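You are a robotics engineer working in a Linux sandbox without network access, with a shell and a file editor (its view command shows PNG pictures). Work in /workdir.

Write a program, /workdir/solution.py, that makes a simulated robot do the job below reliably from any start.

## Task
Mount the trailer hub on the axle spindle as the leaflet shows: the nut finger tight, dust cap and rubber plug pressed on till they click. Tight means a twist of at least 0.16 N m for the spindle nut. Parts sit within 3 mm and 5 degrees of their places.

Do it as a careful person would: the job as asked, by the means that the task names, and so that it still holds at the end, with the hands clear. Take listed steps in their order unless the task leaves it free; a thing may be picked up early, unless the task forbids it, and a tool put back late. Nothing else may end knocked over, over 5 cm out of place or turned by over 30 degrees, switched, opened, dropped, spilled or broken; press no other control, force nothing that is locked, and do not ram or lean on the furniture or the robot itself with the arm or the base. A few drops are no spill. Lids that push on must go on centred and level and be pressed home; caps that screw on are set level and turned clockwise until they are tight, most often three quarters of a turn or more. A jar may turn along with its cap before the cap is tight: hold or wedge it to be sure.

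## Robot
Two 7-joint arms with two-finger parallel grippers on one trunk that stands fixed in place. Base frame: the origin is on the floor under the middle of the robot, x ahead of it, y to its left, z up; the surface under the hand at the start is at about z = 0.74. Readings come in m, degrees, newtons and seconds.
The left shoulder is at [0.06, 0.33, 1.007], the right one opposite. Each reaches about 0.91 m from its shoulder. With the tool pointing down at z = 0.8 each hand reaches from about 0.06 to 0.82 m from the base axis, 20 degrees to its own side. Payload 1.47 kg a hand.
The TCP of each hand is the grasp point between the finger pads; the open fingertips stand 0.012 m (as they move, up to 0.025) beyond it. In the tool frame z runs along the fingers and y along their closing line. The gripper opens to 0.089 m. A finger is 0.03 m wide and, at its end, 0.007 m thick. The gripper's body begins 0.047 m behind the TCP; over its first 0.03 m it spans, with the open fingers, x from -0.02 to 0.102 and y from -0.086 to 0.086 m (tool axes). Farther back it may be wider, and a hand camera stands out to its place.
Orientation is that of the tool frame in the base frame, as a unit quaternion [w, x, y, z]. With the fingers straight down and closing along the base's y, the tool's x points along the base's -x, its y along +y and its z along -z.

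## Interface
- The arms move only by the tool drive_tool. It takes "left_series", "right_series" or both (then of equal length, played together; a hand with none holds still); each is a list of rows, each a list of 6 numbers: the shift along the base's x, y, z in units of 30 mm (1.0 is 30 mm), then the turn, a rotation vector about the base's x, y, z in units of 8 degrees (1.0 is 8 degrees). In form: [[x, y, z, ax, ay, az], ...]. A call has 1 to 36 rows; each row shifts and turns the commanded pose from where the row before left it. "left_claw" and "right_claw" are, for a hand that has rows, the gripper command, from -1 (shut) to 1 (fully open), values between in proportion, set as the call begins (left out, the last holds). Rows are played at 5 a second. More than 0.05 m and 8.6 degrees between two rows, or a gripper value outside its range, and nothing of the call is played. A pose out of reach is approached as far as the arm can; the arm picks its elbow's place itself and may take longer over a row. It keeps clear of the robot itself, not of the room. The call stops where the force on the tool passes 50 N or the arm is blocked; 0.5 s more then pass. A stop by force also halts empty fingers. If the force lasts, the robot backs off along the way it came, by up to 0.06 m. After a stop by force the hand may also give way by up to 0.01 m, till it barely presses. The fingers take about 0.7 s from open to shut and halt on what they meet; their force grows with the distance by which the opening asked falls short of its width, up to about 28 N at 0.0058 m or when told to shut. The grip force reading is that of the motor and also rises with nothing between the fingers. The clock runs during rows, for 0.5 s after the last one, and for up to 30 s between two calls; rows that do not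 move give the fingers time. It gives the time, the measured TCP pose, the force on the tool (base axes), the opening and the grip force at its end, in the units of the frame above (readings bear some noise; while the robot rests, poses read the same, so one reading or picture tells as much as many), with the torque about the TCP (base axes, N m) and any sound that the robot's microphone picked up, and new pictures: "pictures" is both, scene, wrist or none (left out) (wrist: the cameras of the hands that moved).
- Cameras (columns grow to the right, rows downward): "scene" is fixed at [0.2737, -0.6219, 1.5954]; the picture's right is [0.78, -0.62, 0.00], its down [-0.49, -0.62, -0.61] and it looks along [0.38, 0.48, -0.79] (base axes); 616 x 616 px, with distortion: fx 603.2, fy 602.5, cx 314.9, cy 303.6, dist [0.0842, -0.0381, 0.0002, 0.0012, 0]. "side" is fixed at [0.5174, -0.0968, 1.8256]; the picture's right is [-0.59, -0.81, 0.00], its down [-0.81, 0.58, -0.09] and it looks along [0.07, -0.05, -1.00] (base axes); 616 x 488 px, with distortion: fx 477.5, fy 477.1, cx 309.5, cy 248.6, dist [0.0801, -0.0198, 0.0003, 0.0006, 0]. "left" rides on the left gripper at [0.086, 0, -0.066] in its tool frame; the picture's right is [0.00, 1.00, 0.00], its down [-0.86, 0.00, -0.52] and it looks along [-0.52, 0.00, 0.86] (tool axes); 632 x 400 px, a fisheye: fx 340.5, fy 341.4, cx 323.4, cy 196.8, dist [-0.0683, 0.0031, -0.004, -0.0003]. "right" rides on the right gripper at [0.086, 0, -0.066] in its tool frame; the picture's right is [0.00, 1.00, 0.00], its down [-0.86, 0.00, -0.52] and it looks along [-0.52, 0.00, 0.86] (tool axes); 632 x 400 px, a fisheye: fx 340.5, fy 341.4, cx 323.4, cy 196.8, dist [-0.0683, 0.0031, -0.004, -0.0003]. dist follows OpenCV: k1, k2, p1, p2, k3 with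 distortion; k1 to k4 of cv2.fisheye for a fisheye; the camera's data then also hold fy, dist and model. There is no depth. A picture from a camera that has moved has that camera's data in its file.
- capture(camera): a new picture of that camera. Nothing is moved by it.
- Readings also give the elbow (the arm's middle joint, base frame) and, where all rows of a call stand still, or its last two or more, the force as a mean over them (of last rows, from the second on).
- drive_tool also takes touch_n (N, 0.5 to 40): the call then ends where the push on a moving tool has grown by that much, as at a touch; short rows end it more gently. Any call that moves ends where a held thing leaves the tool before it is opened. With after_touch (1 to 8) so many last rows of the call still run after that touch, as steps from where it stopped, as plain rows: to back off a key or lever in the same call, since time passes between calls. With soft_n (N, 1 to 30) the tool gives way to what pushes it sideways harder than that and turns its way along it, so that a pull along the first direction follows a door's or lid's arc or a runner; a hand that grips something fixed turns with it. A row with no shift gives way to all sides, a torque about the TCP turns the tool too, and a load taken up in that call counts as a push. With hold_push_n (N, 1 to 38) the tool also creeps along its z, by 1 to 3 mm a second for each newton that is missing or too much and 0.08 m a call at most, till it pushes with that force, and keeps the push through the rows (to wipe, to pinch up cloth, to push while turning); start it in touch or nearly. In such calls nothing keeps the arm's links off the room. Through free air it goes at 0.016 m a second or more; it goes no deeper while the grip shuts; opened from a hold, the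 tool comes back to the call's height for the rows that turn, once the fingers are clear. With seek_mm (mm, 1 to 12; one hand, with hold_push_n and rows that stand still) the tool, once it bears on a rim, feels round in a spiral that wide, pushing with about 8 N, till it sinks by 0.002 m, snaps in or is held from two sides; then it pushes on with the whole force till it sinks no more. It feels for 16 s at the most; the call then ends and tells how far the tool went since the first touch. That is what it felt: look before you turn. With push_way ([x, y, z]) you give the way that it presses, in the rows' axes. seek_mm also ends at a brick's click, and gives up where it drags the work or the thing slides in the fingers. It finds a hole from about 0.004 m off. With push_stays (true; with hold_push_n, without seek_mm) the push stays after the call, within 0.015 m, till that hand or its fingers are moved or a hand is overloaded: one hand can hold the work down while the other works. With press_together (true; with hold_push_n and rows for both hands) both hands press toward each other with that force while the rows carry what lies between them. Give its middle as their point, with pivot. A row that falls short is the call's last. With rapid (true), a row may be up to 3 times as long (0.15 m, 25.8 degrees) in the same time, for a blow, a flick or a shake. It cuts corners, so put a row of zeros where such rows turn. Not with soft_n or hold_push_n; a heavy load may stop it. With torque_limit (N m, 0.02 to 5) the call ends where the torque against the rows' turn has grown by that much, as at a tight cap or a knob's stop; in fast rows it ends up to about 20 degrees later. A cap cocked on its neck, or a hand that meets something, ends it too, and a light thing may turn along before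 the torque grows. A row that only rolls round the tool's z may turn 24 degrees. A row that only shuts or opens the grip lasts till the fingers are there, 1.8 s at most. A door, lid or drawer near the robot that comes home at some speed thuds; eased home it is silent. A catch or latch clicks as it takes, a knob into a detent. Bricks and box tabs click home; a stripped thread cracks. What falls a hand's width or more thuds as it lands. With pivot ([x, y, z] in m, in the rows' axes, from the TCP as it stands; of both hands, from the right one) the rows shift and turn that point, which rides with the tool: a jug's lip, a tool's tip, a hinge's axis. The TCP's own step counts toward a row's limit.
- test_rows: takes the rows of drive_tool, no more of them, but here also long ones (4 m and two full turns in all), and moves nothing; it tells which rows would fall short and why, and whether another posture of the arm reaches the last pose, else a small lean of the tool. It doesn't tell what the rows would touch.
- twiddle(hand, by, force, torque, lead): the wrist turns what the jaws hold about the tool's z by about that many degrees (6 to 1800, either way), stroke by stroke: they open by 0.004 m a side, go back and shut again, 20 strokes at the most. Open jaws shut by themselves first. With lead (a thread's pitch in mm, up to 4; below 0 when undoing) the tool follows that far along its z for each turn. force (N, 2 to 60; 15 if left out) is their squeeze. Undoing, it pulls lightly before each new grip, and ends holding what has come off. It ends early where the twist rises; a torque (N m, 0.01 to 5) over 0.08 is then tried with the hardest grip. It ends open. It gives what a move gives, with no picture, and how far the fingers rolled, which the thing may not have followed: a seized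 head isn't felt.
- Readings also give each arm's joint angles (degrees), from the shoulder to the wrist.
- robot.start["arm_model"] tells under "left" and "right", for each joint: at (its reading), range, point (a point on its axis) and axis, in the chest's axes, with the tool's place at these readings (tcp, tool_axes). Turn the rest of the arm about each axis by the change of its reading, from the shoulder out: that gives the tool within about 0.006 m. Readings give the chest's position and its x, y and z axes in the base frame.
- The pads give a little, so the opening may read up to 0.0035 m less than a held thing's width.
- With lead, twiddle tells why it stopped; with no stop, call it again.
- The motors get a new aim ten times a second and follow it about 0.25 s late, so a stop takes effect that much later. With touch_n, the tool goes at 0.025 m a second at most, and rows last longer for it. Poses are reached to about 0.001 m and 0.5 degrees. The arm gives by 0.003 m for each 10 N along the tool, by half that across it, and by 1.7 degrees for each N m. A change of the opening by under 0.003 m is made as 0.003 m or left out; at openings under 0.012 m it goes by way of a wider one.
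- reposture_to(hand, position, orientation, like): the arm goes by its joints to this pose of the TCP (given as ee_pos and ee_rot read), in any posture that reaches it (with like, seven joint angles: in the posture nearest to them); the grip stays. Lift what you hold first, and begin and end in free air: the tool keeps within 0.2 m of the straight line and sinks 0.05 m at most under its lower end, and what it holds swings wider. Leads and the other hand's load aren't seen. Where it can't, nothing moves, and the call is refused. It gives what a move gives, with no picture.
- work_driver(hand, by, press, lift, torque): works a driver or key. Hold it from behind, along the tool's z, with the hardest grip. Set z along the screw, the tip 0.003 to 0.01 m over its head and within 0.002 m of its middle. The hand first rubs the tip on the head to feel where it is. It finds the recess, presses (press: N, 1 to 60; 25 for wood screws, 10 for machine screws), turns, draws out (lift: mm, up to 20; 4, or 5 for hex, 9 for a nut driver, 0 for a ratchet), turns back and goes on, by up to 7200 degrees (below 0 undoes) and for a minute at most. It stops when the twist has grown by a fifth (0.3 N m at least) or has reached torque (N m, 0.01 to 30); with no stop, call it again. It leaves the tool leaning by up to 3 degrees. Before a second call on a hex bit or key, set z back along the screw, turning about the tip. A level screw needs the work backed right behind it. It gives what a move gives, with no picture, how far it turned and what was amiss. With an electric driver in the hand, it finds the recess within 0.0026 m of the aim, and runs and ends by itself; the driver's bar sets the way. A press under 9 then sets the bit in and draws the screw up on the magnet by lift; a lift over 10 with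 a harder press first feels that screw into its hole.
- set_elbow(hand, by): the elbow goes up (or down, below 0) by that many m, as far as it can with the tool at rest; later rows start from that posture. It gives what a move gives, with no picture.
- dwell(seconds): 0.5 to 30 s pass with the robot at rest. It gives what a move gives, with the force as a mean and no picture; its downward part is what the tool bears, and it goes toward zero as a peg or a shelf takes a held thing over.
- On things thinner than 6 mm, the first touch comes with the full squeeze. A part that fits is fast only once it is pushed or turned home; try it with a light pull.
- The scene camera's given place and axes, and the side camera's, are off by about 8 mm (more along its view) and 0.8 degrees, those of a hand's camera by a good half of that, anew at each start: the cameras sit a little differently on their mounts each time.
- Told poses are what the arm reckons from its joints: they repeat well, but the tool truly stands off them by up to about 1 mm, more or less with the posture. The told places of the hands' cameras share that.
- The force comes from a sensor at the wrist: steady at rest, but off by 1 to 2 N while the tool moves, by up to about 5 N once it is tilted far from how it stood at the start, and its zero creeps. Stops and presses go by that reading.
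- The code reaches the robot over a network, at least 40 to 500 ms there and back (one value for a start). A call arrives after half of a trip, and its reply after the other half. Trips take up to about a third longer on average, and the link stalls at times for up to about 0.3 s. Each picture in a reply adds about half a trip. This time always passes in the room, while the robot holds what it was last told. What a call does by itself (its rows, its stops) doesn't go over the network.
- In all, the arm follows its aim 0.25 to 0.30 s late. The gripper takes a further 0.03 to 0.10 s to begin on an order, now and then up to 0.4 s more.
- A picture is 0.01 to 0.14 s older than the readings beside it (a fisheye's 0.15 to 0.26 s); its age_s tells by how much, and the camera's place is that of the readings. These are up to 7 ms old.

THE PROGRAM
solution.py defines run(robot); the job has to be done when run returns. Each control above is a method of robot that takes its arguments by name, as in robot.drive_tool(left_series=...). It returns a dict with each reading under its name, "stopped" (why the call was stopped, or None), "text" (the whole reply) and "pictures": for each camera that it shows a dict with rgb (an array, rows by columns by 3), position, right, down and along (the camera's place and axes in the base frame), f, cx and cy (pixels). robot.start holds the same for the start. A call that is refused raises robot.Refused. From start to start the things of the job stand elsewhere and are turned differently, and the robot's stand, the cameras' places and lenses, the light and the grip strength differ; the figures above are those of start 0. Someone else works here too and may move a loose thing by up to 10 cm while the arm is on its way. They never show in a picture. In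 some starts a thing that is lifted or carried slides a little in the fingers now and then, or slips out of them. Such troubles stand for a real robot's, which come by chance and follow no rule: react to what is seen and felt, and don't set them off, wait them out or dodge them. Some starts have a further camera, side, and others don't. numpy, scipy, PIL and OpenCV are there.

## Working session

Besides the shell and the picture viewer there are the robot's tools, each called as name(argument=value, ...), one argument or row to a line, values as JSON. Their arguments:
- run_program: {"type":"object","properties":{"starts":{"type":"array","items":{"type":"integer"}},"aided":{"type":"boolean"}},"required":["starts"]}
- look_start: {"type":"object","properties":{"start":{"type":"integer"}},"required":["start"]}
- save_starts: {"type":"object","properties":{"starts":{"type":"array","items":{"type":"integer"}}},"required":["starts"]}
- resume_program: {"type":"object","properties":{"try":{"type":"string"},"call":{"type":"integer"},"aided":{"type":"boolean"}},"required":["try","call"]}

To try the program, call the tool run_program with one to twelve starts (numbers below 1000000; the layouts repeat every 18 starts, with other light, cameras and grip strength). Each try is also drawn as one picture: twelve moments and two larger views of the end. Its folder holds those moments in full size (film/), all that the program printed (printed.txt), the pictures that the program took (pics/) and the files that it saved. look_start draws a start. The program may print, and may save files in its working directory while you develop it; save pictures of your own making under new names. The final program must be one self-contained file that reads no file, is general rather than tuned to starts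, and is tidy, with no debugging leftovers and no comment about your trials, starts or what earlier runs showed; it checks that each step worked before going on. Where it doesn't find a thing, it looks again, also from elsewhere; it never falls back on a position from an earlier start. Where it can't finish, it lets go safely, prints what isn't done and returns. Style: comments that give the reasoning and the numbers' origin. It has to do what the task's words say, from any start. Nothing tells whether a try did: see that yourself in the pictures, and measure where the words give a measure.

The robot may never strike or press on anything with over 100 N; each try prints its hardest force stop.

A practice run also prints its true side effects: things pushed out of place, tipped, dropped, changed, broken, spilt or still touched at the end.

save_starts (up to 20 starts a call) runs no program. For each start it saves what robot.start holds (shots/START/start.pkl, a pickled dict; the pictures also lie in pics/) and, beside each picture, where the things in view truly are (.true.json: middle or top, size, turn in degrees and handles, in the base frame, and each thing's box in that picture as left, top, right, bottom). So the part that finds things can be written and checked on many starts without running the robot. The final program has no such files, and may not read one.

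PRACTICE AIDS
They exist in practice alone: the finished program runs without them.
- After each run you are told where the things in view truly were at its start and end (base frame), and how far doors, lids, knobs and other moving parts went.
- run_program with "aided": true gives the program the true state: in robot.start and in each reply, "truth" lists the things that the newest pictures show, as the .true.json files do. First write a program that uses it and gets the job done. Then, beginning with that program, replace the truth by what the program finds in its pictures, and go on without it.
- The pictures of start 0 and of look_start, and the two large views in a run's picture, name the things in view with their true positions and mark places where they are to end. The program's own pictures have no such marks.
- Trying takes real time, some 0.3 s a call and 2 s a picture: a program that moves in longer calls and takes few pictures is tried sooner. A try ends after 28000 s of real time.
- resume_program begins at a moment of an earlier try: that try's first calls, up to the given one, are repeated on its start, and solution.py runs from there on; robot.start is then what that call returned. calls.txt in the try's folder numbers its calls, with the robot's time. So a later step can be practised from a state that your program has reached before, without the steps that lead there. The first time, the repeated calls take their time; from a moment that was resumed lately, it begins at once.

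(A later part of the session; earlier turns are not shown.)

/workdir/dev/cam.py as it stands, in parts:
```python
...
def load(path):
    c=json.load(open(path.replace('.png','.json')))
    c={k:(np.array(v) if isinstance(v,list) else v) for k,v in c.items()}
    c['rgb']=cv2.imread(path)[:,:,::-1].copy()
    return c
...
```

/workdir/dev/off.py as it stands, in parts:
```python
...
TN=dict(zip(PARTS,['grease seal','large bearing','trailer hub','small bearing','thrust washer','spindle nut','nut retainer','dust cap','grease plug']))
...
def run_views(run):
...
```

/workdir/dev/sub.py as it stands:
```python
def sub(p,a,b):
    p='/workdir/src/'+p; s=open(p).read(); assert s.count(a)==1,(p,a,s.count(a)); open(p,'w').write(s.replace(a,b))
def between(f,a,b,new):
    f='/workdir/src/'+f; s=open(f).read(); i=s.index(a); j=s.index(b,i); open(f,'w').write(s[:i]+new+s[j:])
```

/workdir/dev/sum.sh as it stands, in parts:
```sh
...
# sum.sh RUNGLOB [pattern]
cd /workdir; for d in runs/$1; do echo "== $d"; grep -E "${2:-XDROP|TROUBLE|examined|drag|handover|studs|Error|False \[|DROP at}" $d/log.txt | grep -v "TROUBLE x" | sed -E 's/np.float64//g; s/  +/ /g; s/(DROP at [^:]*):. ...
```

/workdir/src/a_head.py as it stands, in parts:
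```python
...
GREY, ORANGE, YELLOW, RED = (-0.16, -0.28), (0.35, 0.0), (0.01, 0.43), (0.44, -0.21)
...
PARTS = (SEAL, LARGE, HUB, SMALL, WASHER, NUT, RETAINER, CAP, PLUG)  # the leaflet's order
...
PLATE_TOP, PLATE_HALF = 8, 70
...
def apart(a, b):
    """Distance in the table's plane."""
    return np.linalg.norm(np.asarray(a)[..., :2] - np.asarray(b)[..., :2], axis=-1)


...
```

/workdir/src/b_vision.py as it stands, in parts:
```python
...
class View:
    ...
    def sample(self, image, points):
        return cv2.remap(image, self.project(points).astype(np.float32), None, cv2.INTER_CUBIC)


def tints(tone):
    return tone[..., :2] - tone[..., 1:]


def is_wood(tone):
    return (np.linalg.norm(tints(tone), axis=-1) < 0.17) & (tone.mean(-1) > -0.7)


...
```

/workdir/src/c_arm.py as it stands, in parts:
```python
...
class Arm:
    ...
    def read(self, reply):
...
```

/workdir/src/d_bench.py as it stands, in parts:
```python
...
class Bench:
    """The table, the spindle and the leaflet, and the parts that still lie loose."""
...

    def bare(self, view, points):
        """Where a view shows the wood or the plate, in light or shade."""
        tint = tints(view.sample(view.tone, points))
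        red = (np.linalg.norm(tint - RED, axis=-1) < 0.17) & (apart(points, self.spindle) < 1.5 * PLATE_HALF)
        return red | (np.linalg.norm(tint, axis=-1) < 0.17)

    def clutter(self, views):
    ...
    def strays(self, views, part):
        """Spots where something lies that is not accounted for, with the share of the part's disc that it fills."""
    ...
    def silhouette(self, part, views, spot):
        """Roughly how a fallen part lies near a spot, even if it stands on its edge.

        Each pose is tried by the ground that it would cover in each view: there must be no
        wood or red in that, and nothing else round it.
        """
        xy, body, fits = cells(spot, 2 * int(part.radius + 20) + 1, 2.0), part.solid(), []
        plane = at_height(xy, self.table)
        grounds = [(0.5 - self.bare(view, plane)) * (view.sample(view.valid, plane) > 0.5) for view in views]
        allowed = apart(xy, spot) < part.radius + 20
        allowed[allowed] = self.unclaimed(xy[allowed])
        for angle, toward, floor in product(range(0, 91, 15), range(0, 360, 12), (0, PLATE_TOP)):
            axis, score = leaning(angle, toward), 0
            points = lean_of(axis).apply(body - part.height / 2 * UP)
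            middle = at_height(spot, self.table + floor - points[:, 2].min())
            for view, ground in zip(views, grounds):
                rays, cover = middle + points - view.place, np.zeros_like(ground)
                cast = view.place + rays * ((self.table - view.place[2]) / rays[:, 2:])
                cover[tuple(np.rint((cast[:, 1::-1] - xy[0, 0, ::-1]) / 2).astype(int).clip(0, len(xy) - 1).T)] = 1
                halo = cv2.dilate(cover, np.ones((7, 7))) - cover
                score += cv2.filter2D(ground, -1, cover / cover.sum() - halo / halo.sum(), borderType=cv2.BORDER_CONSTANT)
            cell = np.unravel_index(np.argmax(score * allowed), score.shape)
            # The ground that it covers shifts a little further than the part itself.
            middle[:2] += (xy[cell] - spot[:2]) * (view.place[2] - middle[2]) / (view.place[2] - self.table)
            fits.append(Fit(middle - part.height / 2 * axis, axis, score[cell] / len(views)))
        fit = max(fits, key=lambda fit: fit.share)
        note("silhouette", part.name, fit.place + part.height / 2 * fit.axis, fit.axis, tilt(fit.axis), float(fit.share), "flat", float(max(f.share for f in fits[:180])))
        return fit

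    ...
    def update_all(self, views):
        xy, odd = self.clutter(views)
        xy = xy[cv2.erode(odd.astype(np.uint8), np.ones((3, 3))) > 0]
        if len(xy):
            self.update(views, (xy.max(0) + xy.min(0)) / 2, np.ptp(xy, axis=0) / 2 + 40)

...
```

```bash
cd /workdir; cat src/f_job.py | tail -n +261
```

```text
        hold.measure()
        taker.move(self.station(taker, 450, 230, meeting[2], 180, 0), taken.gape())
        self.swung = {arm: (arm.pose[:3], arm.axes) for arm in hands}
        offsets = hold.offset, taken.offset + (0, 0, 80 - part.height)
        for arm, offset, roll in zip(hands, offsets, (90, 90) if part is HUB else (45, 135)):
            axes = Rotation.from_euler("zxy", [arm.side * 90, arm.side * 90, roll], degrees=True)
            arm.glide(meeting - axes.apply(offset), axes)
            note("swung", arm.name, arm.pose, arm.joints)
        if part is HUB and taken.shape is HUB:
            self.line_up_studs(taker)
        for share in (0.9, 1):
            gap = hold.place() - taker.point(taken.offset - (0, 0, part.height))
            taker.play([np.r_[gap * (1, share, 1) / 5, 0, 0, 0]] * 5)
        note("meet", _see(self, part), giver.pose[:3], taker.pose[:3])
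        taker.grip(taken.shape.squeeze)
        note("handover", taker.opening, taker.grip_force, taker.force, giver.force)
        if not taker.holds():
            raise Trouble(f"the {part.name} has not passed to the other hand")
        self.hold = taken
        self.swing_back()
        note("back", _see(self, part), taker.pose[:3], giver.joints, taker.joints)
        self.park(giver)

    def swing_back(self):
        """Bring the hands that point at each other upright again, an empty one first."""
        holder = self.hold and self.hold.arm
        for arm in sorted(self.swung, key=lambda arm: arm is holder):
            if arm is not holder:
                arm.grip(Arm.FULL_OPENING)
                # It sinks first, as the hub does by some 6 mm when only the other hand bears it.
                arm.play([[0, 0, -6, 0, 0, 0]] + [[0, arm.side * 15, 0, 0, 0, 0]] * 4)
            arm.glide(*self.swung[arm])
            del self.swung[arm]

    def line_up_studs(self, taker):
        """Roll both hands, each half the way, till the taker's fingers will pass between the hub's studs."""
        giver, axis = self.hold.arm, taker.axes.apply(-UP)
        foot = self.hold.place() - HUB.height * axis
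        stud = lean_of(axis).apply(at_height(heading(yaw_of(HUB, [taker.look().squared(axis, foot)], foot)), 0))
        x, y, _ = taker.axes.inv().apply(stud)
        roll = np.degrees(np.arctan2(y, x)) % 90 - 45
        note("studs", roll)
        for arm in (giver, taker):  # they face each other, so the same roll turns them opposite ways
            arm.glide(arm.pose[:3], arm.axes * Rotation.from_euler("z", roll / 2, degrees=True))

    def fetch(self, part):
        """Get a part into a hand that can put it on; returns the pose for that."""
        for _ in range(7):
            if not any(self.planner.ways_to_pick(part)):
                # Awkward grips and drags take turns, so that one that fails is not tried over and over.
                # The hub is too heavy to drag.
                self.wedged = (not self.wedged or part is HUB) and any(self.planner.ways_to_free(part))
                if not self.wedged:
                    self.drag(part)
                    continue
            self.pick(part)
            self.wedged = False
            if self.hold.shape is not part and self.hold.neat and self.hold.pitch == 0:
                self.turn_over()
            pose = self.planner.way_onto_spindle(self.hold)[1]
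            if pose is not None:
                return pose
            self.set_down()
        raise Trouble(f"no hand can bring the {part.name} to the spindle")

    def make_room(self):
        """Move the parts that the mounted hub would shut in."""
        for part in PARTS[PARTS.index(HUB) + 1:]:
            if part in self.bench.loose and min([way[0] for way in self.planner.ways_to_pick(part, PARTS[:3])] + [99]) > 12:
                self.pick(part)
                self.set_down()

    # ---- mounting

    def foot(self, part, arm):
        """The axis for a part. The cap goes on the hub and the plug in the cap, wherever their play has left these."""
        return arm.spindle + self.play.get({CAP: HUB, PLUG: CAP}.get(part), 0)

    def put_on(self):
        hold, bench = self.hold, self.bench
        arm, part, foot = hold.arm, hold.part, self.foot(hold.part, hold.arm)
        hold.measure()
        arm.settle(at_height(foot, bench.high() - 11), hold.offset)
        note("settled", hold.place() - foot)
        for attempt in range(3):
            if attempt == 2 and part is not PLUG:  # rubber would drag the cap along
                arm.play(np.zeros((10, 6)), hold_push_n=6, seek_mm=4, push_way=[0, 0, -1])
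                arm.play([[0, 0, 4, 0, 0, 0]])  # takes the push off: the arm gives 0.7 mm a newton
            # The palm, 47 mm behind the TCP, would meet the spindle's tip before the seal and the
            # large bearing are home, so these slide down the last 3 cm by themselves.
            arm.lower(min(hold.place()[2] - foot[2] - part.seat + 8, arm.pose[2] + 44 - foot[2] - SPINDLE_TOP))
            note("lowered", hold.place() - foot, arm.force)
            if hold.place()[2] - foot[2] > CAUGHT[part]:
                hold.measure()  # it may have slid down in the fingers
            if hold.place()[2] - foot[2] < CAUGHT[part]:
                self.let_go()
                return self.tighten(arm) if part is NUT else None
        raise Trouble(f"the {part.name} does not go on")

    def tighten(self, arm):
        """Run the nut down and twist it to 0.25 N m, half as much again as the task's 0.16."""
        tips = (0, 0, fingertip(NUT.width))
        for _ in range(6):
            # Two turns of 1.5 mm a call; the fingertips follow the nut but stay off the washer.
            stop = arm.call("twiddle", hand=arm.name, by=720, force=20, torque=0.25, lead=1.5)
            note("twiddle", arm.point(tips) - arm.spindle, stop)
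            if "rose to the torque" in (stop or ""):
                return
            arm.lower(min(arm.point(tips)[2] - arm.spindle[2] - NUT.seat - 6, 3))
        raise Trouble("the nut does not get tight")

    def press(self, part, arm, place):
        """Press the cap or the plug on in steps of 3.4 N, till it has clicked and has borne 25 N; says if it clicked."""
        self.touch(arm, place + (0, 0, part.height))
        before, rows, clicked = arm.force.copy(), [], "snap" in arm.heard
        while len(rows) < 24 and not (clicked and (arm.force - before)[2] > 25):
            # The tool gives sideways by 0.15 mm a newton, which is taken back lest it drag the part.
            rows += [[*(0.15 * (arm.force - before)[:2]), -1.5, 0, 0, 0]] * 2
            arm.play(rows[-2:])
            clicked |= "snap" in arm.heard
            note("press", arm.pose[:3] - arm.spindle, arm.force - before) if "snap" in arm.heard else 0
        arm.play(-np.array(rows[::-1]))  # the arm's aim has gone far below the tool: back the way it came
        return clicked

    def inspect(self, part, arm):
        """Where the part is on the spindle, seen from two sides."""
        self.use(arm)
        views = self.look_round(arm, arm.spindle, self.bench.high() + 25, (90, 270))
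        edges = part.edges[part is NUT:]  # the spindle fills the nut's bore
        fit = max((trace(views, arm.spindle + (0, 0, part.seat + dz), edges, sink=2, lean=3, blur=0.3, reach=4)
                   for dz in (0, 4, 8, 12)), key=lambda fit: fit.share)
        plan_at = cache(lambda height: Plan(views, fit.place, part.radius + 8, fit.place[2] + height))
        score = plan_at(0).near(likeness(part, plan_at), fit.place)
        note("inspect", part.name, fit.place - self.foot(part, arm) - (0, 0, part.seat), tilt(fit.axis), fit.share, score, "err", _err(part, fit.place, arm))
        if score < 0.17:  # from 0.25 up where the part is there; what lies under it scores 0.15 at most
            raise Trouble(f"the {part.name} is not seen on the spindle")
        return fit

    def sits(self, part, arm, fit, sideways):
        """Whether a part is within the task's 3 mm of its height and 5 degrees of level, and so near the axis."""
        off = fit.place - self.foot(part, arm) - (0, 0, part.seat)
        return abs(off[2]) < 3 and tilt(fit.axis) < 4 and np.hypot(*off[:2]) < sideways

    def reseat(self, part, arm, fit):
        """Take a part that sits amiss on the spindle, and put it on afresh."""
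        if part in (SEAL, LARGE, HUB):
            raise Trouble(f"the {part.name} is stuck on the spindle")
        hold = self.planner.grasp(arm, part, part)
        # Fingers that shut along the way it leans bring it level.
        across = np.degrees(np.arctan2(fit.axis[1], fit.axis[0])) + 90
        yaw = arm.yaw_for(arm.spindle, 90 + (arm.turn_for(arm.spindle, across) - 90) % 180)
        pose = hold.pose_for(fit.place, yaw)
        arm.move(hold.over(pose, self.bench.high()), hold.gape())
        arm.settle(fit.place + UP * (part.height - part.bite + 6), hold.offset)
        self.take(hold, fit.place)
        if part is NUT:  # it may have caught the thread, so it is not pulled at
            self.let_go()
            return self.tighten(arm)
        hold.move(hold.over(pose, self.bench.high()))
        self.put_on()

    def finish(self, part):
        """Check that a part sits in its place, and press it on if it is one that clicks."""
        arms = [arm for arm in self.arms if self.planner.above(arm) is not None]
        arm = min(arms, key=lambda arm: apart(arm.pose, arm.spindle))
        fast = part not in (CAP, PLUG)
        for _ in range(6):
            fit = self.inspect(part, arm)
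            # The plug is only pressed with its stem in the hole.
            if self.sits(part, arm, fit, 1.4 if part is PLUG and not fast else 3):
                if fast:
                    self.play[part] = (fit.place - arm.spindle) * (1, 1, 0)
                    return self.bench.mounted.append(part)
                fast = self.press(part, arm, fit.place)
                if fast:
                    continue
                fit = self.inspect(part, arm)
            if fast and part in (CAP, PLUG):
                break
            self.reseat(part, arm, fit)
        raise Trouble(f"the {part.name} does not sit in its place")

    def mount(self, part, attempt):
        """Mount a part from wherever it is: in a hand, on the table, or on the spindle already."""
        self.swing_back()
        if self.hold:
            self.set_down()
        if part is HUB:
            self.make_room()
        if part in self.bench.loose or self.search(part, attempt):
            self.carry(self.fetch(part))
            self.put_on()
        self.finish(part)

    def persist(self, step, attempts):
        """Try a step till it works; it is told how many attempts have failed."""
        for attempt in range(attempts):
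            try:
                return step(attempt)
            except Trouble as trouble:
                note("TROUBLE", trouble)
                if isinstance(trouble, Lost) and self.hold:
                    self.let_go()
                if attempt == attempts - 1:
                    raise

    def withdraw(self, attempt):
        """Leave nothing in the hands, and take them away from the work."""
        self.swing_back()
        if self.hold and attempt < 2:
            self.set_down()
        elif self.hold:  # no way to a free spot: lower it where it is
            self.hold.arm.lower(self.hold.place()[2] - self.bench.table + 10, stride=10)
            self.let_go()
        for arm in self.arms:
            self.park(arm)


def run(robot):
    job = Job(robot)
    try:
        job.persist(job.survey, 3)
        for part in PARTS:
            job.persist(partial(job.mount, part), 7)
        print("All parts are mounted.")
    except Trouble as trouble:
        left = PARTS[len(job.bench.mounted):] if job.bench else PARTS
        print(f"Not done, as {trouble}. Still to be mounted:", ", ".join(part.name for part in left))
    try:
        job.persist(job.withdraw, 4)
    except Trouble as trouble:
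        print("The hands are not clear:", trouble)
```

```bash
cd /workdir; grep -n "def clutter" -A 36 src_v4/d_bench.py; cat dev/tsil.py; ls runs | tail -20
```

```text
76:    def clutter(self, views):
77-        """A map of where something lies on the table or the plate: 3 views in 4 see neither wood nor red there."""
78-        self.hide_stack(views)
79-        xy, odd, seen = cells(*AREA, 2.0), 0, 0
80-        for view in views:
81-            plane = at_height(xy, self.table + 6)
82-            tone = view.sample(view.tone, plane)
83-            counts = (view.sample(view.valid, plane) > 0.5) & (apart(xy, view.place) < 450)
84-            for share in (0.15, 0.3, 0.5, 0.7):  # the leaflet may stand in the line of sight
85-                sight = plane[counts] + share * (view.place - plane[counts])
86-                counts[counts] = sight[:, 2] > self.leaflet_height(sight[:, :2], margin=10)
87-            red = (np.linalg.norm(tints(tone) - RED, axis=-1) < 0.17) & (apart(xy, self.spindle) < 1.5 * PLATE_HALF)
88-            odd, seen = odd + (counts & ~is_wood(tone) & ~red), seen + counts
89-        top = cv2.fillPoly(np.zeros(odd.shape), [np.rint((self.top - xy[0, 0]) / 2).astype(np.int32)], 1)
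90-        return xy, (odd > 0.75 * seen) & (top > 0) & (self.leaflet_height(xy, margin=10) == self.table)
91-
92-    def strays(self, views, part):
93-        """Spots where something of the part's size lies that is not accounted for, the likeliest first."""
94-        xy, odd = self.clutter(views)
95-        known = np.array(self.stack()[:1] + self.bolts() + [b for other in self.loose for b in self.outline(other)])
96-        odd[odd] = beside(xy[odd], known).min(1) > 3
97-        disc = apart(cells((0, 0), 2 * int(part.radius / 2) + 3, 2.0), (0, 0)) < part.radius + 2
98-        filled, spots = cv2.filter2D(odd.astype(np.float32), -1, disc / disc.sum()), []
99-        while filled.max() > 0.2 and len(spots) < 3:  # a ring, or a part on its side, fills a third of its disc
100-            spots.append(xy[np.unravel_index(filled.argmax(), filled.shape)])
101-            note("stray", spots[-1], filled.max())
102-            filled[apart(xy, spots[-1]) < 2 * part.radius] = 0
103-        return [at_height(spot, self.table) for spot in spots]
104-
105-    def update_all(self, views):
106-        xy, odd = self.clutter(views)
107-        xy = xy[cv2.erode(odd.astype(np.uint8), np.ones((3, 3))) > 0]
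108-        if len(xy):
109-            self.update(views, (xy.max(0) + xy.min(0)) / 2, np.ptp(xy, axis=0) / 2 + 40)
110-
111-    def update(self, views, centre, half):
112-        """Look around a centre for the parts that lie flat; returns those that were seen.
L=[]
def note(*a): L.append(a)
exec(open('/workdir/dev/off.py').read())
for run in sys.argv[1:]:
    calls,W,get=run_views(run); C={c[0]:c for c in calls}; log=open(f'/workdir/runs/{run}/log.txt').read()
    sp=np.array([float(x) for x in re.search(r'spindle \w+ \[(.*?)\]',log).group(1).split()]); done=set()
    for m in re.finditer(r'(\d+) pose ([a-z ]+) \[(.*?)\] (.*)',log):
        n=int(m[1]); part=[p for p in PARTS if p.name==m[2]][0]; spot=np.array(m[3].split(),float); ks=[k for k in W if k<=n][-3:]
        key=(part,tuple((spot//15).astype(int)))
        if spot[2]>750 or key in done: continue
        done.add(key)
        t=[t for k in ks for t in C[k][4].get('truth',[]) if t['name']==TN[part]]
        t=(1000*np.array(t[0]['centre']),t[0]['tilt']) if t else None
        near=t is not None and apart(t[0],spot)<45
        V=[get(k) for k in ks]
        b=Bench.__new__(Bench); b.table=spot[2]; b.spindle=sp; b.loose={}; b.mounted=list(PARTS[:PARTS.index(part)]); b.plate_yaw=0; b.hide_stack(V)
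        L.clear(); b.silhouette(part,V,spot); a=L[0]
        print(run[4:],n,part.name,'true',t[1] if near else 'none','got t%.0f %.2f flat %.2f'%(a[4],a[5],a[7]),(a[2]-t[0]).round(0) if near else spot[:2],'edge share',re.findall(r', (\d\.\d+)\)',m[4])[:1],flush=True)
023_start131
023_start142
024_start131
024_start136
024_start137
024_start142
025_start144
025_start145
025_start146
025_start147
025_start148
025_start149
026_start143
026_start144
027_start143
028_start143
029_start131
029_start136
029_start137
029_start143
```

```bash
cd /workdir; cat > dev/tstray.py <<'E'
L=[]
def note(*a): L.append(a)
exec(open('/workdir/dev/off.py').read())
for run in sys.argv[1:]:
    calls,W,get=run_views(run); C={c[0]:c for c in calls}; log=open(f'/workdir/runs/{run}/log.txt').read()
    ks=sorted(W); b=Bench([get(k) for k in ks[:16]],740.); loose0=dict(b.loose)
    sw=[k for k in ks if 'sweep' in W[k][2] and 'search' in W[k][2]]; groups=[sw[i:i+8] for i in range(0,len(sw),8)]
    ev=[(int(m[1]),m[2]) for m in re.finditer(r'(\d+) choose ([a-z ]+) (?:left|right)',log)]
    seen=set(); prev=None
    for g in groups:
        if len(g)<8: continue
        part=[p for p in PARTS if p.name==[nm for n,nm in ev if n<g[0]][-1]][0]
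        t=[t for k in g for t in C[k][4].get('truth',[]) if t['name']==TN[part]]
        if not t: prev=g; continue
        c=1000*np.array(t[0]['centre']); both=prev is not None and W[prev[0]][0]!=W[g[0]][0] and g[0]-prev[-1]<40
        key=(part,tuple((c//10).astype(int)),W[g[0]][0],both)
        if key not in seen and c[2]<775:
            seen.add(key); V=[get(k) for k in (prev if both else [])+g]
            b.mounted=list(PARTS[:PARTS.index(part)]); b.loose={p:l for p,l in loose0.items() if PARTS.index(p)>PARTS.index(part)}; b.handled={part}
            b.update_all(V); S=[]
            for s,f in b.strays(V,part):
                S.append((s,f))
                if len(S)==8: break
            print(run[4:],g[0],part.name,W[g[0]][0],'both' if both else '',c.round(),'t',t[0]['tilt'],' '.join(('*%.2f*' if apart(s,c)<part.radius+15 else '%.2f')%f for s,f in S),flush=True)
        prev=g
E
python3 - <<'E'
import sys; sys.path[:0]=['/workdir/dev']
from sub import *
sub('d_bench.py','''    def bare(self, view, points):
        """Where a view shows the wood or the plate, in light or shade."""
        tint = tints(view.sample(view.tone, points))
        red = (np.linalg.norm(tint - RED, axis=-1) < 0.17) & (apart(points, self.spindle) < 1.5 * PLATE_HALF)
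        return red | (np.linalg.norm(tint, axis=-1) < 0.17)
''','''    def bare(self, view, points, darkest=-0.7):
        """Where a view shows the wood or the plate. Steel mirrors the wood's tint, but darker."""
        tone = view.sample(view.tone, points)
        red = (np.linalg.norm(tints(tone) - RED, axis=-1) < 0.17) & (apart(points, self.spindle) < 1.5 * PLATE_HALF)
        return red | is_wood(tone, darkest)
''')
sub('b_vision.py','''def is_wood(tone):
    return (np.linalg.norm(tints(tone), axis=-1) < 0.17) & (tone.mean(-1) > -0.7)''','''def is_wood(tone, darkest=-0.7):
    return (np.linalg.norm(tints(tone), axis=-1) < 0.17) & (tone.mean(-1) > darkest)''')
sub('d_bench.py','''        grounds = [(0.5 - self.bare(view, plane)) * (view.sample(view.valid, plane) > 0.5) for view in views]''','''        # Its shadow is to count as ground, however dark.
        grounds = [(0.5 - self.bare(view, plane, -np.inf)) * (view.sample(view.valid, plane) > 0.5) for view in views]''')
E
(timeout 560 python3 dev/tstray.py 029_start131 029_start143 > /tmp/s1.txt 2>&1 &) ; timeout 560 python3 dev/tstray.py 029_start136 029_start137 > /tmp/s2.txt 2>&1; sleep 5; cat /tmp/s1.txt /tmp/s2.txt
```

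```text
start131 89 grease seal right  [ 475. -261.  766.] t 63 0.47 *0.41* 0.13 0.10 0.07 0.02 0.02
start131 113 grease seal left both [ 475. -261.  766.] t 63 *0.40* 0.02 0.02
start131 153 grease seal right both [ 477. -362.  744.] t 180 *0.44* 0.05
right [ 4.34  4.19  2.8   0.28  0.37 -0.  ] 739.4444423712054
left [-1.71 -1.31 12.6  -0.12 -0.1  -0.02] 740.0155436044568
start143 75 grease seal right  [ 551. -211.  754.] t 180 0.43 *0.31* 0.19 0.17 0.09 0.07 0.05 0.02
start143 175 large bearing right  [604. -77. 748.] t 0 *0.55* 0.45 0.18 0.18 0.09 0.07 0.05 0.03
start143 199 large bearing left both [604. -77. 748.] t 0 *0.52* 0.18 0.06 0.05 0.03 0.02 0.02
start143 236 large bearing right both [604. -77. 748.] t 0 *0.58* 0.31 0.11 0.07 0.06 0.03 0.02 0.02
start136 87 grease seal right  [ 791. -437.  744.] t 0 *0.49* 0.06 0.04 0.04 0.03 0.02
start136 132 grease seal right  [ 828. -119.  744.] t 180 *0.58* 0.43 0.12 0.03 0.03 0.03 0.02 0.02
start136 233 large bearing right  [607. 125. 748.] t 0 *0.43* 0.14 0.06 0.03 0.02 0.02
start136 250 large bearing left both [607. 125. 748.] t 0 *0.43* 0.03 0.02
start136 277 large bearing right both [607. 125. 748.] t 0 *0.41* 0.02
start137 90 grease seal right  [ 673. -124.  744.] t 0 0.76 *0.51* 0.30 0.28 0.24 0.15 0.07 0.04
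start137 172 grease seal right  [ 731. -163.  744.] t 0 0.76 *0.52* 0.30 0.30 0.21 0.15 0.05 0.02
start137 251 large bearing left  [599.  83. 758.] t 0 0.57 0.16 0.07 *0.06* 0.05 0.04 0.03 0.02
start137 276 large bearing right both [599.  83. 758.] t 0 *0.09* 0.02
start137 455 small bearing right  [609. -98. 747.] t 0 *0.58* 0.44 0.12 0.05 0.05 0.03 0.02 0.02
start137 530 washer right  [565. -80. 741.] t 0 0.55 *0.38* 0.17 0.09 0.07 0.06 0.05 0.04
start137 624 washer right  [576. -74. 741.] t 0 0.55 *0.37* 0.15 0.09 0.06 0.05 *0.05* 0.05
start137 704 washer right  [579. -69. 741.] t 0 0.54 *0.40* 0.15 0.09 0.07 0.05 0.04 0.03
start137 750 washer right  [580. -69. 741.] t 0 *0.40* 0.21 0.10 0.05 0.05 0.03 0.03 0.03
```

```bash
cd /workdir; grep -nE "^ *(29[0-9]|3[0-2][0-9]|4[2-4][0-9]|58[0-9]|59[0-9]|60[0-9]) " runs/029_start143/log.txt | grep -v stray | sed -E 's/np.float64//g; s/  +/ /g' | cut -c1-260 | head -50; grep -m2 "spindle" runs/029_start143/log.txt
```

```text
84:295 silhouette large bearing [603.72 -78.57 754.22] [0.03 0.26 0.97] 15.00 0.40 flat 0.40
85:295 pose large bearing [596.17 -78.57 739.73] [(True, 0.8, array([604.08, -78.39, 741.24]), 2, 0.8), (True, 0.69, array([604. , -78.37, 741.32]), 2, 0.82), (True, 0.56, array([603.91, -78.29, 741.41]), 1, 0.81)]
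86:295 examined large bearing True [604.08 -78.39 747.73] 0.00 true [604. -77. 748.] t0
87:295 choose large bearing right [ 604.08 -78.39 768.05 -160. 0. ] False [ 0. 0. 28.32] 0.00
88:299 traced [603.58 -78.89 739.73] [603.16 -78.42 739.32] 0.89 err [-1.3 1. 0.7] t0
89:305 gripped 47.30 17.80 [-1.95 -0. 33.45]
90:305 spot [ 481.95 -370. 773.18 -180. 0. ]
91: 306 [play<move] stopped in row 3 (right hand): the held thing left the tool; the commanded pose is now the measured one
93:307 TROUBLE a part slipped out of the right hand
119:422 silhouette large bearing [ 910.85 -449.7 775.69] [ 0.88 -0.39 0.26] 75.00 0.02 flat 0.02
120:422 pose large bearing [ 907.41 -489.22 739.73] []
122:428 silhouette large bearing [602.3 -80.01 754.4 ] [-0.24 0.11 0.97] 15.00 0.39 flat 0.39
123:428 pose large bearing [590.99 -64.93 739.73] [(True, 0.78, array([603.17, -79.24, 741.07]), 2, 0.78), (True, 0.74, array([603.15, -79.17, 741.13]), 2, 0.77), (True, 0.61, array([602.98, -79.14, 741.15]), 2, 0.77)]
124:428 examined large bearing True [603.17 -79.24 747.73] 0.00 true [603. -78. 748.] t0
125:428 choose large bearing right [ 603.17 -79.24 768.05 -160. 0. ] False [ 0. 0. 28.32] 0.00
126:432 traced [602.67 -78.74 739.73] [602.27 -79.29 739.95] 0.85 err [-1.1 1. 0.1] t0
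127:438 TROUBLE the fingers met something on their way down to the large bearing
166:582 silhouette large bearing [596.83 -32.19 754.39] [-0.13 0.22 0.97] 15.00 0.44 flat 0.44
167:582 pose large bearing [596.83 -32.19 739.73] [(True, 0.75, array([596.04, -32. , 741.27]), 1, 0.78), (True, 0.6, array([596.09, -32.11, 741.33]), 2, 0.77), (True, 0.37, array([600.5 , -31.25, 747.82]), 23, 0.44)]
168:582 examined large bearing True [596.04 -32. 747.73] 0.00 true [596. -31. 748.] t0
169:582 choose large bearing right [ 596.04 -32. 764.05 -170. 0. ] True [ 0. 0. 24.32] 0
170:586 traced [595.54 -31.5 739.73] [595.62 -31.57 740.16] 0.82 err [-0.5 0.5 -0.2] t0
171:592 gripped 51.60 16.50 [ 0.14 0. 25.47]
172: 593 [play<move] stopped in row 4 (right hand): the held thing left the tool; the commanded pose is now the measured one
174:594 TROUBLE a part slipped out of the right hand
52 spindle right [ 609.75 -181.25  739.73] [ 609.62 -181.15  739.84] [-0.28  0.35  0.21] [0.17 0.12 0.07] 0.72
   DROP at [0.3404, 0.4401, 1.0398] [0.537, -0.211, 0.8555]: grease seal [ 551 -211  754] t180; large bearing [588  96 748] t0; trailer hub [504 -55 778] t0; small bearing [ 443 -507  747] t0; thrust washer [ 609 -322  762] t0; nut retainer [ 570 -455  745] t0; spindle nut [480  84 747] t0; dust cap [ 513 -657  760] t0; grease plug [645 -61 746] t0
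```

```bash
cd /workdir; grep -nE "^ *(5[2-9][0-9]|6[0-9][0-9]|7[0-9][0-9]) " runs/029_start137/log.txt | grep -v -E "stray|pose|silh|seen" | sed -E 's/np.float64//g; s/  +/ /g' | cut -c1-220 | head -60; grep -m2 "spindle" runs/029_start137/log.txt
```

```text
141:520 gripped 37.30 19.20 [ 0.25 0. 20.29]
142:527 XDROP washer r 111 z 65 spindle [610.25 19.25] -> [565. -80. 741.] t0
143:527 TROUBLE x
148:552 ease right [29.4, -46.6, -35.2, 135.3, -25.0, 85.8, 26.9]
149:553 eased [-20.8, -35.4, -0.3, 136.6, -0.3, 78.7, 0.3]
152:559 examined washer True [565.09 -79.62 741.61] 0.00 true [565. -80. 741.] t0
153:559 choose washer right [569.94 -88.01 768.61 -60. -40. ] True [-10.89 0. 28.06] -40
154:559 ease right [-28.3, 41.9, 72.5, 95.9, -41.7, 73.7, -83.8]
155:561 eased [-20.6, -35.4, -0.8, 136.3, 0.0, 78.8, 0.0]
156:565 traced [564.59 -80.12 740.11] [564.99 -80.19 740.18] 1.00 err [ 0.3 -0.1 -0.6] t0
159:574 TROUBLE a part slipped out of the right hand
163:597 examined washer True [560.69 -72.37 741.61] 0.00 true [561. -73. 741.] t0
164:597 drag washer right [ 570.67 -80.42 767. -280. 10. ] [ 46.98 -17.1 0. ]
167:609 examined washer True [572.03 -74.61 741.61] 0.00 true [572. -75. 741.] t0
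168:609 choose washer right [572.03 -72.52 768.04 -90. -20. ] False [-11.51 0. 25.52] -20.00
169:613 traced [571.53 -74.11 740.11] [571.83 -74.45 740.48] 0.89 err [ 0.9 -0.2 -0.7] t0
170:619 gripped 30.80 0.10 [-12.38 -0. 27.82]
171:620 TROUBLE the washer is not in the hand
178:652 examined washer True [576.36 -73.29 741.61] 0.00 true [576. -74. 741.] t0
179:652 choose washer right [576.74 -78.66 768.93 -86. -30. ] True [-9.75 0. 27.65] -30
180:656 traced [575.86 -73.79 740.11] [576.31 -73.29 740.71] 1.00 err [ 1.2 0.4 -0.7] t0
181:663 gripped 31.30 1.50 [-10.34 -0. 29.79]
182:664 TROUBLE the washer is not in the hand
183:665 ease right [-41.4, 37.7, 69.1, 107.2, -8.1, 48.4, -68.9]
184:667 eased [-20.8, -35.4, -0.7, 136.5, -0.2, 78.8, -0.1]
188:689 examined washer True [577.51 -70.82 741.61] 0.00 true [578. -72. 741.] t0
189:689 choose washer right [578.86 -80.42 768.61 -82. -40. ] True [-10.89 0. 28.06] -40
190:693 traced [577.01 -71.32 740.11] [577.36 -71.17 740.81] 0.99 err [ 1.5 -0.5 -0.4] t0
191:700 gripped 31.30 0.20 [-12.02 -0. 29.83]
192:701 TROUBLE the washer is not in the hand
199:732 examined washer True [578.33 -68.12 741.61] 0.00 true [579. -69. 741.] t0
200:732 choose washer right [579.35 -77.76 768.61 -84. -40. ] True [-10.89 0. 28.06] -40
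201:736 traced [577.83 -67.62 740.11] [578.41 -68.12 741.24] 0.98 err [ 1.8 -0.5 -0.7] t0
202:743 gripped 30.80 0.00 [-12.63 -0. 29.88]
203:744 TROUBLE the washer is not in the hand
204:746 ease right [-48.4, 52.2, 77.7, 107.7, -15.6, 47.2, -68.9]
205:748 eased [-20.5, -35.0, -0.7, 136.1, -0.3, 79.2, 0.2]
209:770 examined washer True [580.04 -68.41 741.61] 0.00 true [580. -69. 741.] t0
210:770 choose washer right [580.04 -73.78 768.93 -90. -30. ] True [-9.75 0. 27.65] -30
211:774 traced [579.54 -68.91 740.11] [579.84 -68.61 739.54] 0.98 err [ 0.4 -0.2 0.2] t0
212:781 gripped 31.30 0.10 [-10.35 -0. 29.79]
213:782 TROUBLE the washer is not in the hand
49 spindle left [610.25  19.25 740.11] [609.98  20.13 740.34] [-0.51 -0.21 -0.13] [0.24 0.24 0.14] 0.73
67 spindle right [610.25  19.25 740.11] [610.15  20.91 739.34] [-0.39 -0.05 -0.03] [0.13 0.13 0.08] 0.83
```

```bash
cd /workdir; grep -nE "^ *(1[4-6][0-9]) " runs/029_start136/log.txt | grep -v -E "stray|pose|silh|seen" | sed -E 's/np.float64//g; s/  +/ /g' | cut -c1-330 | head -30; python3 - <<'E'
import pickle
C=pickle.load(open('runs/029_start136/calls.pkl','rb'))
for n,nm,who,kw,r in C:
    if 145<=n<=168 and nm!='capture': print(n,nm,who[2:4],r['right_ee_pos'],r['right_joint angles'],r['right_elbow'])
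E
```

```text
40:152 examined grease seal True [ 827.48 -118.34 743.85] 0.00 true [ 828. -119. 744.] t180
41:152 choose grease seal right [ 823.03 -119.95 767.54 -160. -30. ] True [-9.75 0. 26.35] -30
42: 153 [play<move] right hand out of reach, approached as far as the arm can: row 1 (row 1: the arm is stretched; short by 0.003 m and 2.0 degrees)
43: 154 [play<move] right hand out of reach, approached as far as the arm can: row 1 (row 1: the arm is stretched; short by 0.006 m and 6.0 degrees)
44: 155 [play<move] right hand out of reach, approached as far as the arm can: row 1 (row 1: the arm is stretched; short by 0.006 m and 6.0 degrees)
45: 156 [play<move] right hand out of reach, approached as far as the arm can: row 1 (row 1: the arm is stretched; short by 0.005 m and 4.0 degrees)
46: 157 [play<move] right hand out of reach, approached as far as the arm can: row 1 (row 1: the arm is stretched; short by 0.006 m and 6.0 degrees)
47: 158 [play<move] right hand out of reach, approached as far as the arm can: row 1 (row 1: the arm is stretched; short by 0.007 m and 6.0 degrees)
48:158 TROUBLE the right arm does not get to where it should
49:158 choose grease seal right [ 823.03 -119.95 767.54 -160. -30. ] True [-9.75 0. 26.35] -30
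50: 159 [play<move] right hand out of reach, approached as far as the arm can: row 1 (row 1: the arm is stretched; short by 0.007 m and 6.0 degrees)
51: 160 [play<move] right hand out of reach, approached as far as the arm can: row 1 (row 1: the arm is stretched; short by 0.006 m and 5.0 degrees)
52: 161 [play<move] right hand out of reach, approached as far as the arm can: row 1 (row 1: the arm is stretched; short by 0.006 m and 5.0 degrees)
53: 162 [play<move] right hand out of reach, approached as far as the arm can: row 1 (row 1: the arm is stretched; short by 0.007 m and 6.0 degrees)
54: 163 [play<move] right hand out of reach, approached as far as the arm can: row 1 (row 1: the arm is stretched; short by 0.007 m and 6.0 degrees)
55: 164 [play<move] right hand out of reach, approached as far as the arm can: row 1 (row 1: the arm is stretched; short by 0.005 m and 4.0 degrees)
56:164 TROUBLE the right arm does not get to where it should
57:164 choose grease seal right [ 823.03 -119.95 767.54 -160. -30. ] True [-9.75 0. 26.35] -30
58:169 traced [ 826.98 -117.84 739.85] [ 827.95 -117.94 740.95] 0.95 err [ 0.7 -1. -0.7] t180
145 drive_tool ['move', 'sweep'] [0.4999, -0.3494, 0.9804] [-11.7, -6.1, 8.8, 121.5, 1.2, 64.5, 89.1] [0.082, -0.3259, 1.304]
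147 drive_tool ['move', 'look_round'] [0.7321, -0.1422, 0.9289] [11.5, 57.4, 11.6, 37.0, -9.6, 86.2, 113.0] [0.3269, -0.2651, 1.122]
149 drive_tool ['move', 'look_round'] [0.7323, -0.1442, 0.9286] [7.4, 57.9, 23.4, 37.8, -19.9, 86.5, 6.0] [0.329, -0.2741, 1.1219]
151 drive_tool ['move', 'look_round'] [0.7323, -0.1427, 0.9289] [4.0, 62.2, 39.6, 33.6, -34.1, 90.8, -101.1] [0.3349, -0.2769, 1.1079]
153 drive_tool ['move', 'approach'] [0.7347, -0.1423, 0.9285] [8.0, 66.4, 35.7, 23.4, -30.9, 94.4, -99.2] [0.3391, -0.26, 1.0849]
154 drive_tool ['move', 'approach'] [0.7353, -0.1426, 0.9288] [8.0, 66.4, 35.5, 23.2, -30.7, 94.3, -97.8] [0.3391, -0.26, 1.0849]
155 drive_tool ['move', 'approach'] [0.7351, -0.1412, 0.9281] [8.0, 66.1, 34.2, 23.9, -29.2, 93.8, -96.8] [0.3389, -0.261, 1.0859]
156 drive_tool ['move', 'approach'] [0.7363, -0.1417, 0.9272] [8.7, 67.8, 33.9, 20.3, -28.1, 94.8, -94.2] [0.3401, -0.257, 1.0769]
157 drive_tool ['move', 'approach'] [0.7361, -0.1417, 0.9277] [7.7, 66.0, 32.9, 23.9, -26.5, 93.3, -92.8] [0.3392, -0.264, 1.086]
158 drive_tool ['move', 'approach'] [0.7367, -0.1424, 0.9272] [7.9, 66.1, 31.2, 23.4, -24.7, 93.2, -91.8] [0.3401, -0.2639, 1.084]
159 drive_tool ['move', 'approach'] [0.7368, -0.1419, 0.9268] [8.2, 65.8, 28.6, 23.7, -21.8, 92.8, -91.1] [0.34, -0.264, 1.085]
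160 drive_tool ['move', 'approach'] [0.7376, -0.1409, 0.9268] [8.5, 66.7, 28.3, 22.0, -21.0, 93.2, -89.5] [0.3397, -0.2629, 1.08]
161 drive_tool ['move', 'approach'] [0.7389, -0.1409, 0.927] [8.2, 66.6, 28.1, 22.3, -20.2, 92.8, -87.2] [0.3411, -0.2641, 1.0811]
162 drive_tool ['move', 'approach'] [0.7394, -0.1406, 0.9261] [7.8, 65.4, 27.0, 24.7, -18.9, 91.4, -85.6] [0.34, -0.2672, 1.086]
163 drive_tool ['move', 'approach'] [0.7398, -0.1411, 0.9262] [7.8, 64.1, 23.5, 26.7, -14.9, 90.1, -84.8] [0.3391, -0.2711, 1.092]
164 drive_tool ['move', 'approach'] [0.7417, -0.141, 0.9264] [9.5, 62.7, 13.5, 28.4, -4.9, 88.5, -83.5] [0.338, -0.2709, 1.0958]
165 drive_tool ['move', 'rise'] [0.7335, -0.143, 0.9293] [7.6, 55.4, 14.2, 41.4, -4.6, 83.0, -83.2] [0.3261, -0.2821, 1.1319]
166 drive_tool ['move', 'approach'] [0.823, -0.12, 0.9313] [14.9, 48.9, -0.1, 62.4, 5.1, 38.8, -8.7] [0.3071, -0.2652, 1.1599]
168 drive_tool ['move', 'pick'] [0.8225, -0.1198, 0.7895] [15.0, 60.3, 0.4, 66.1, 5.0, 23.7, -9.0] [0.3311, -0.2569, 1.1071]
```

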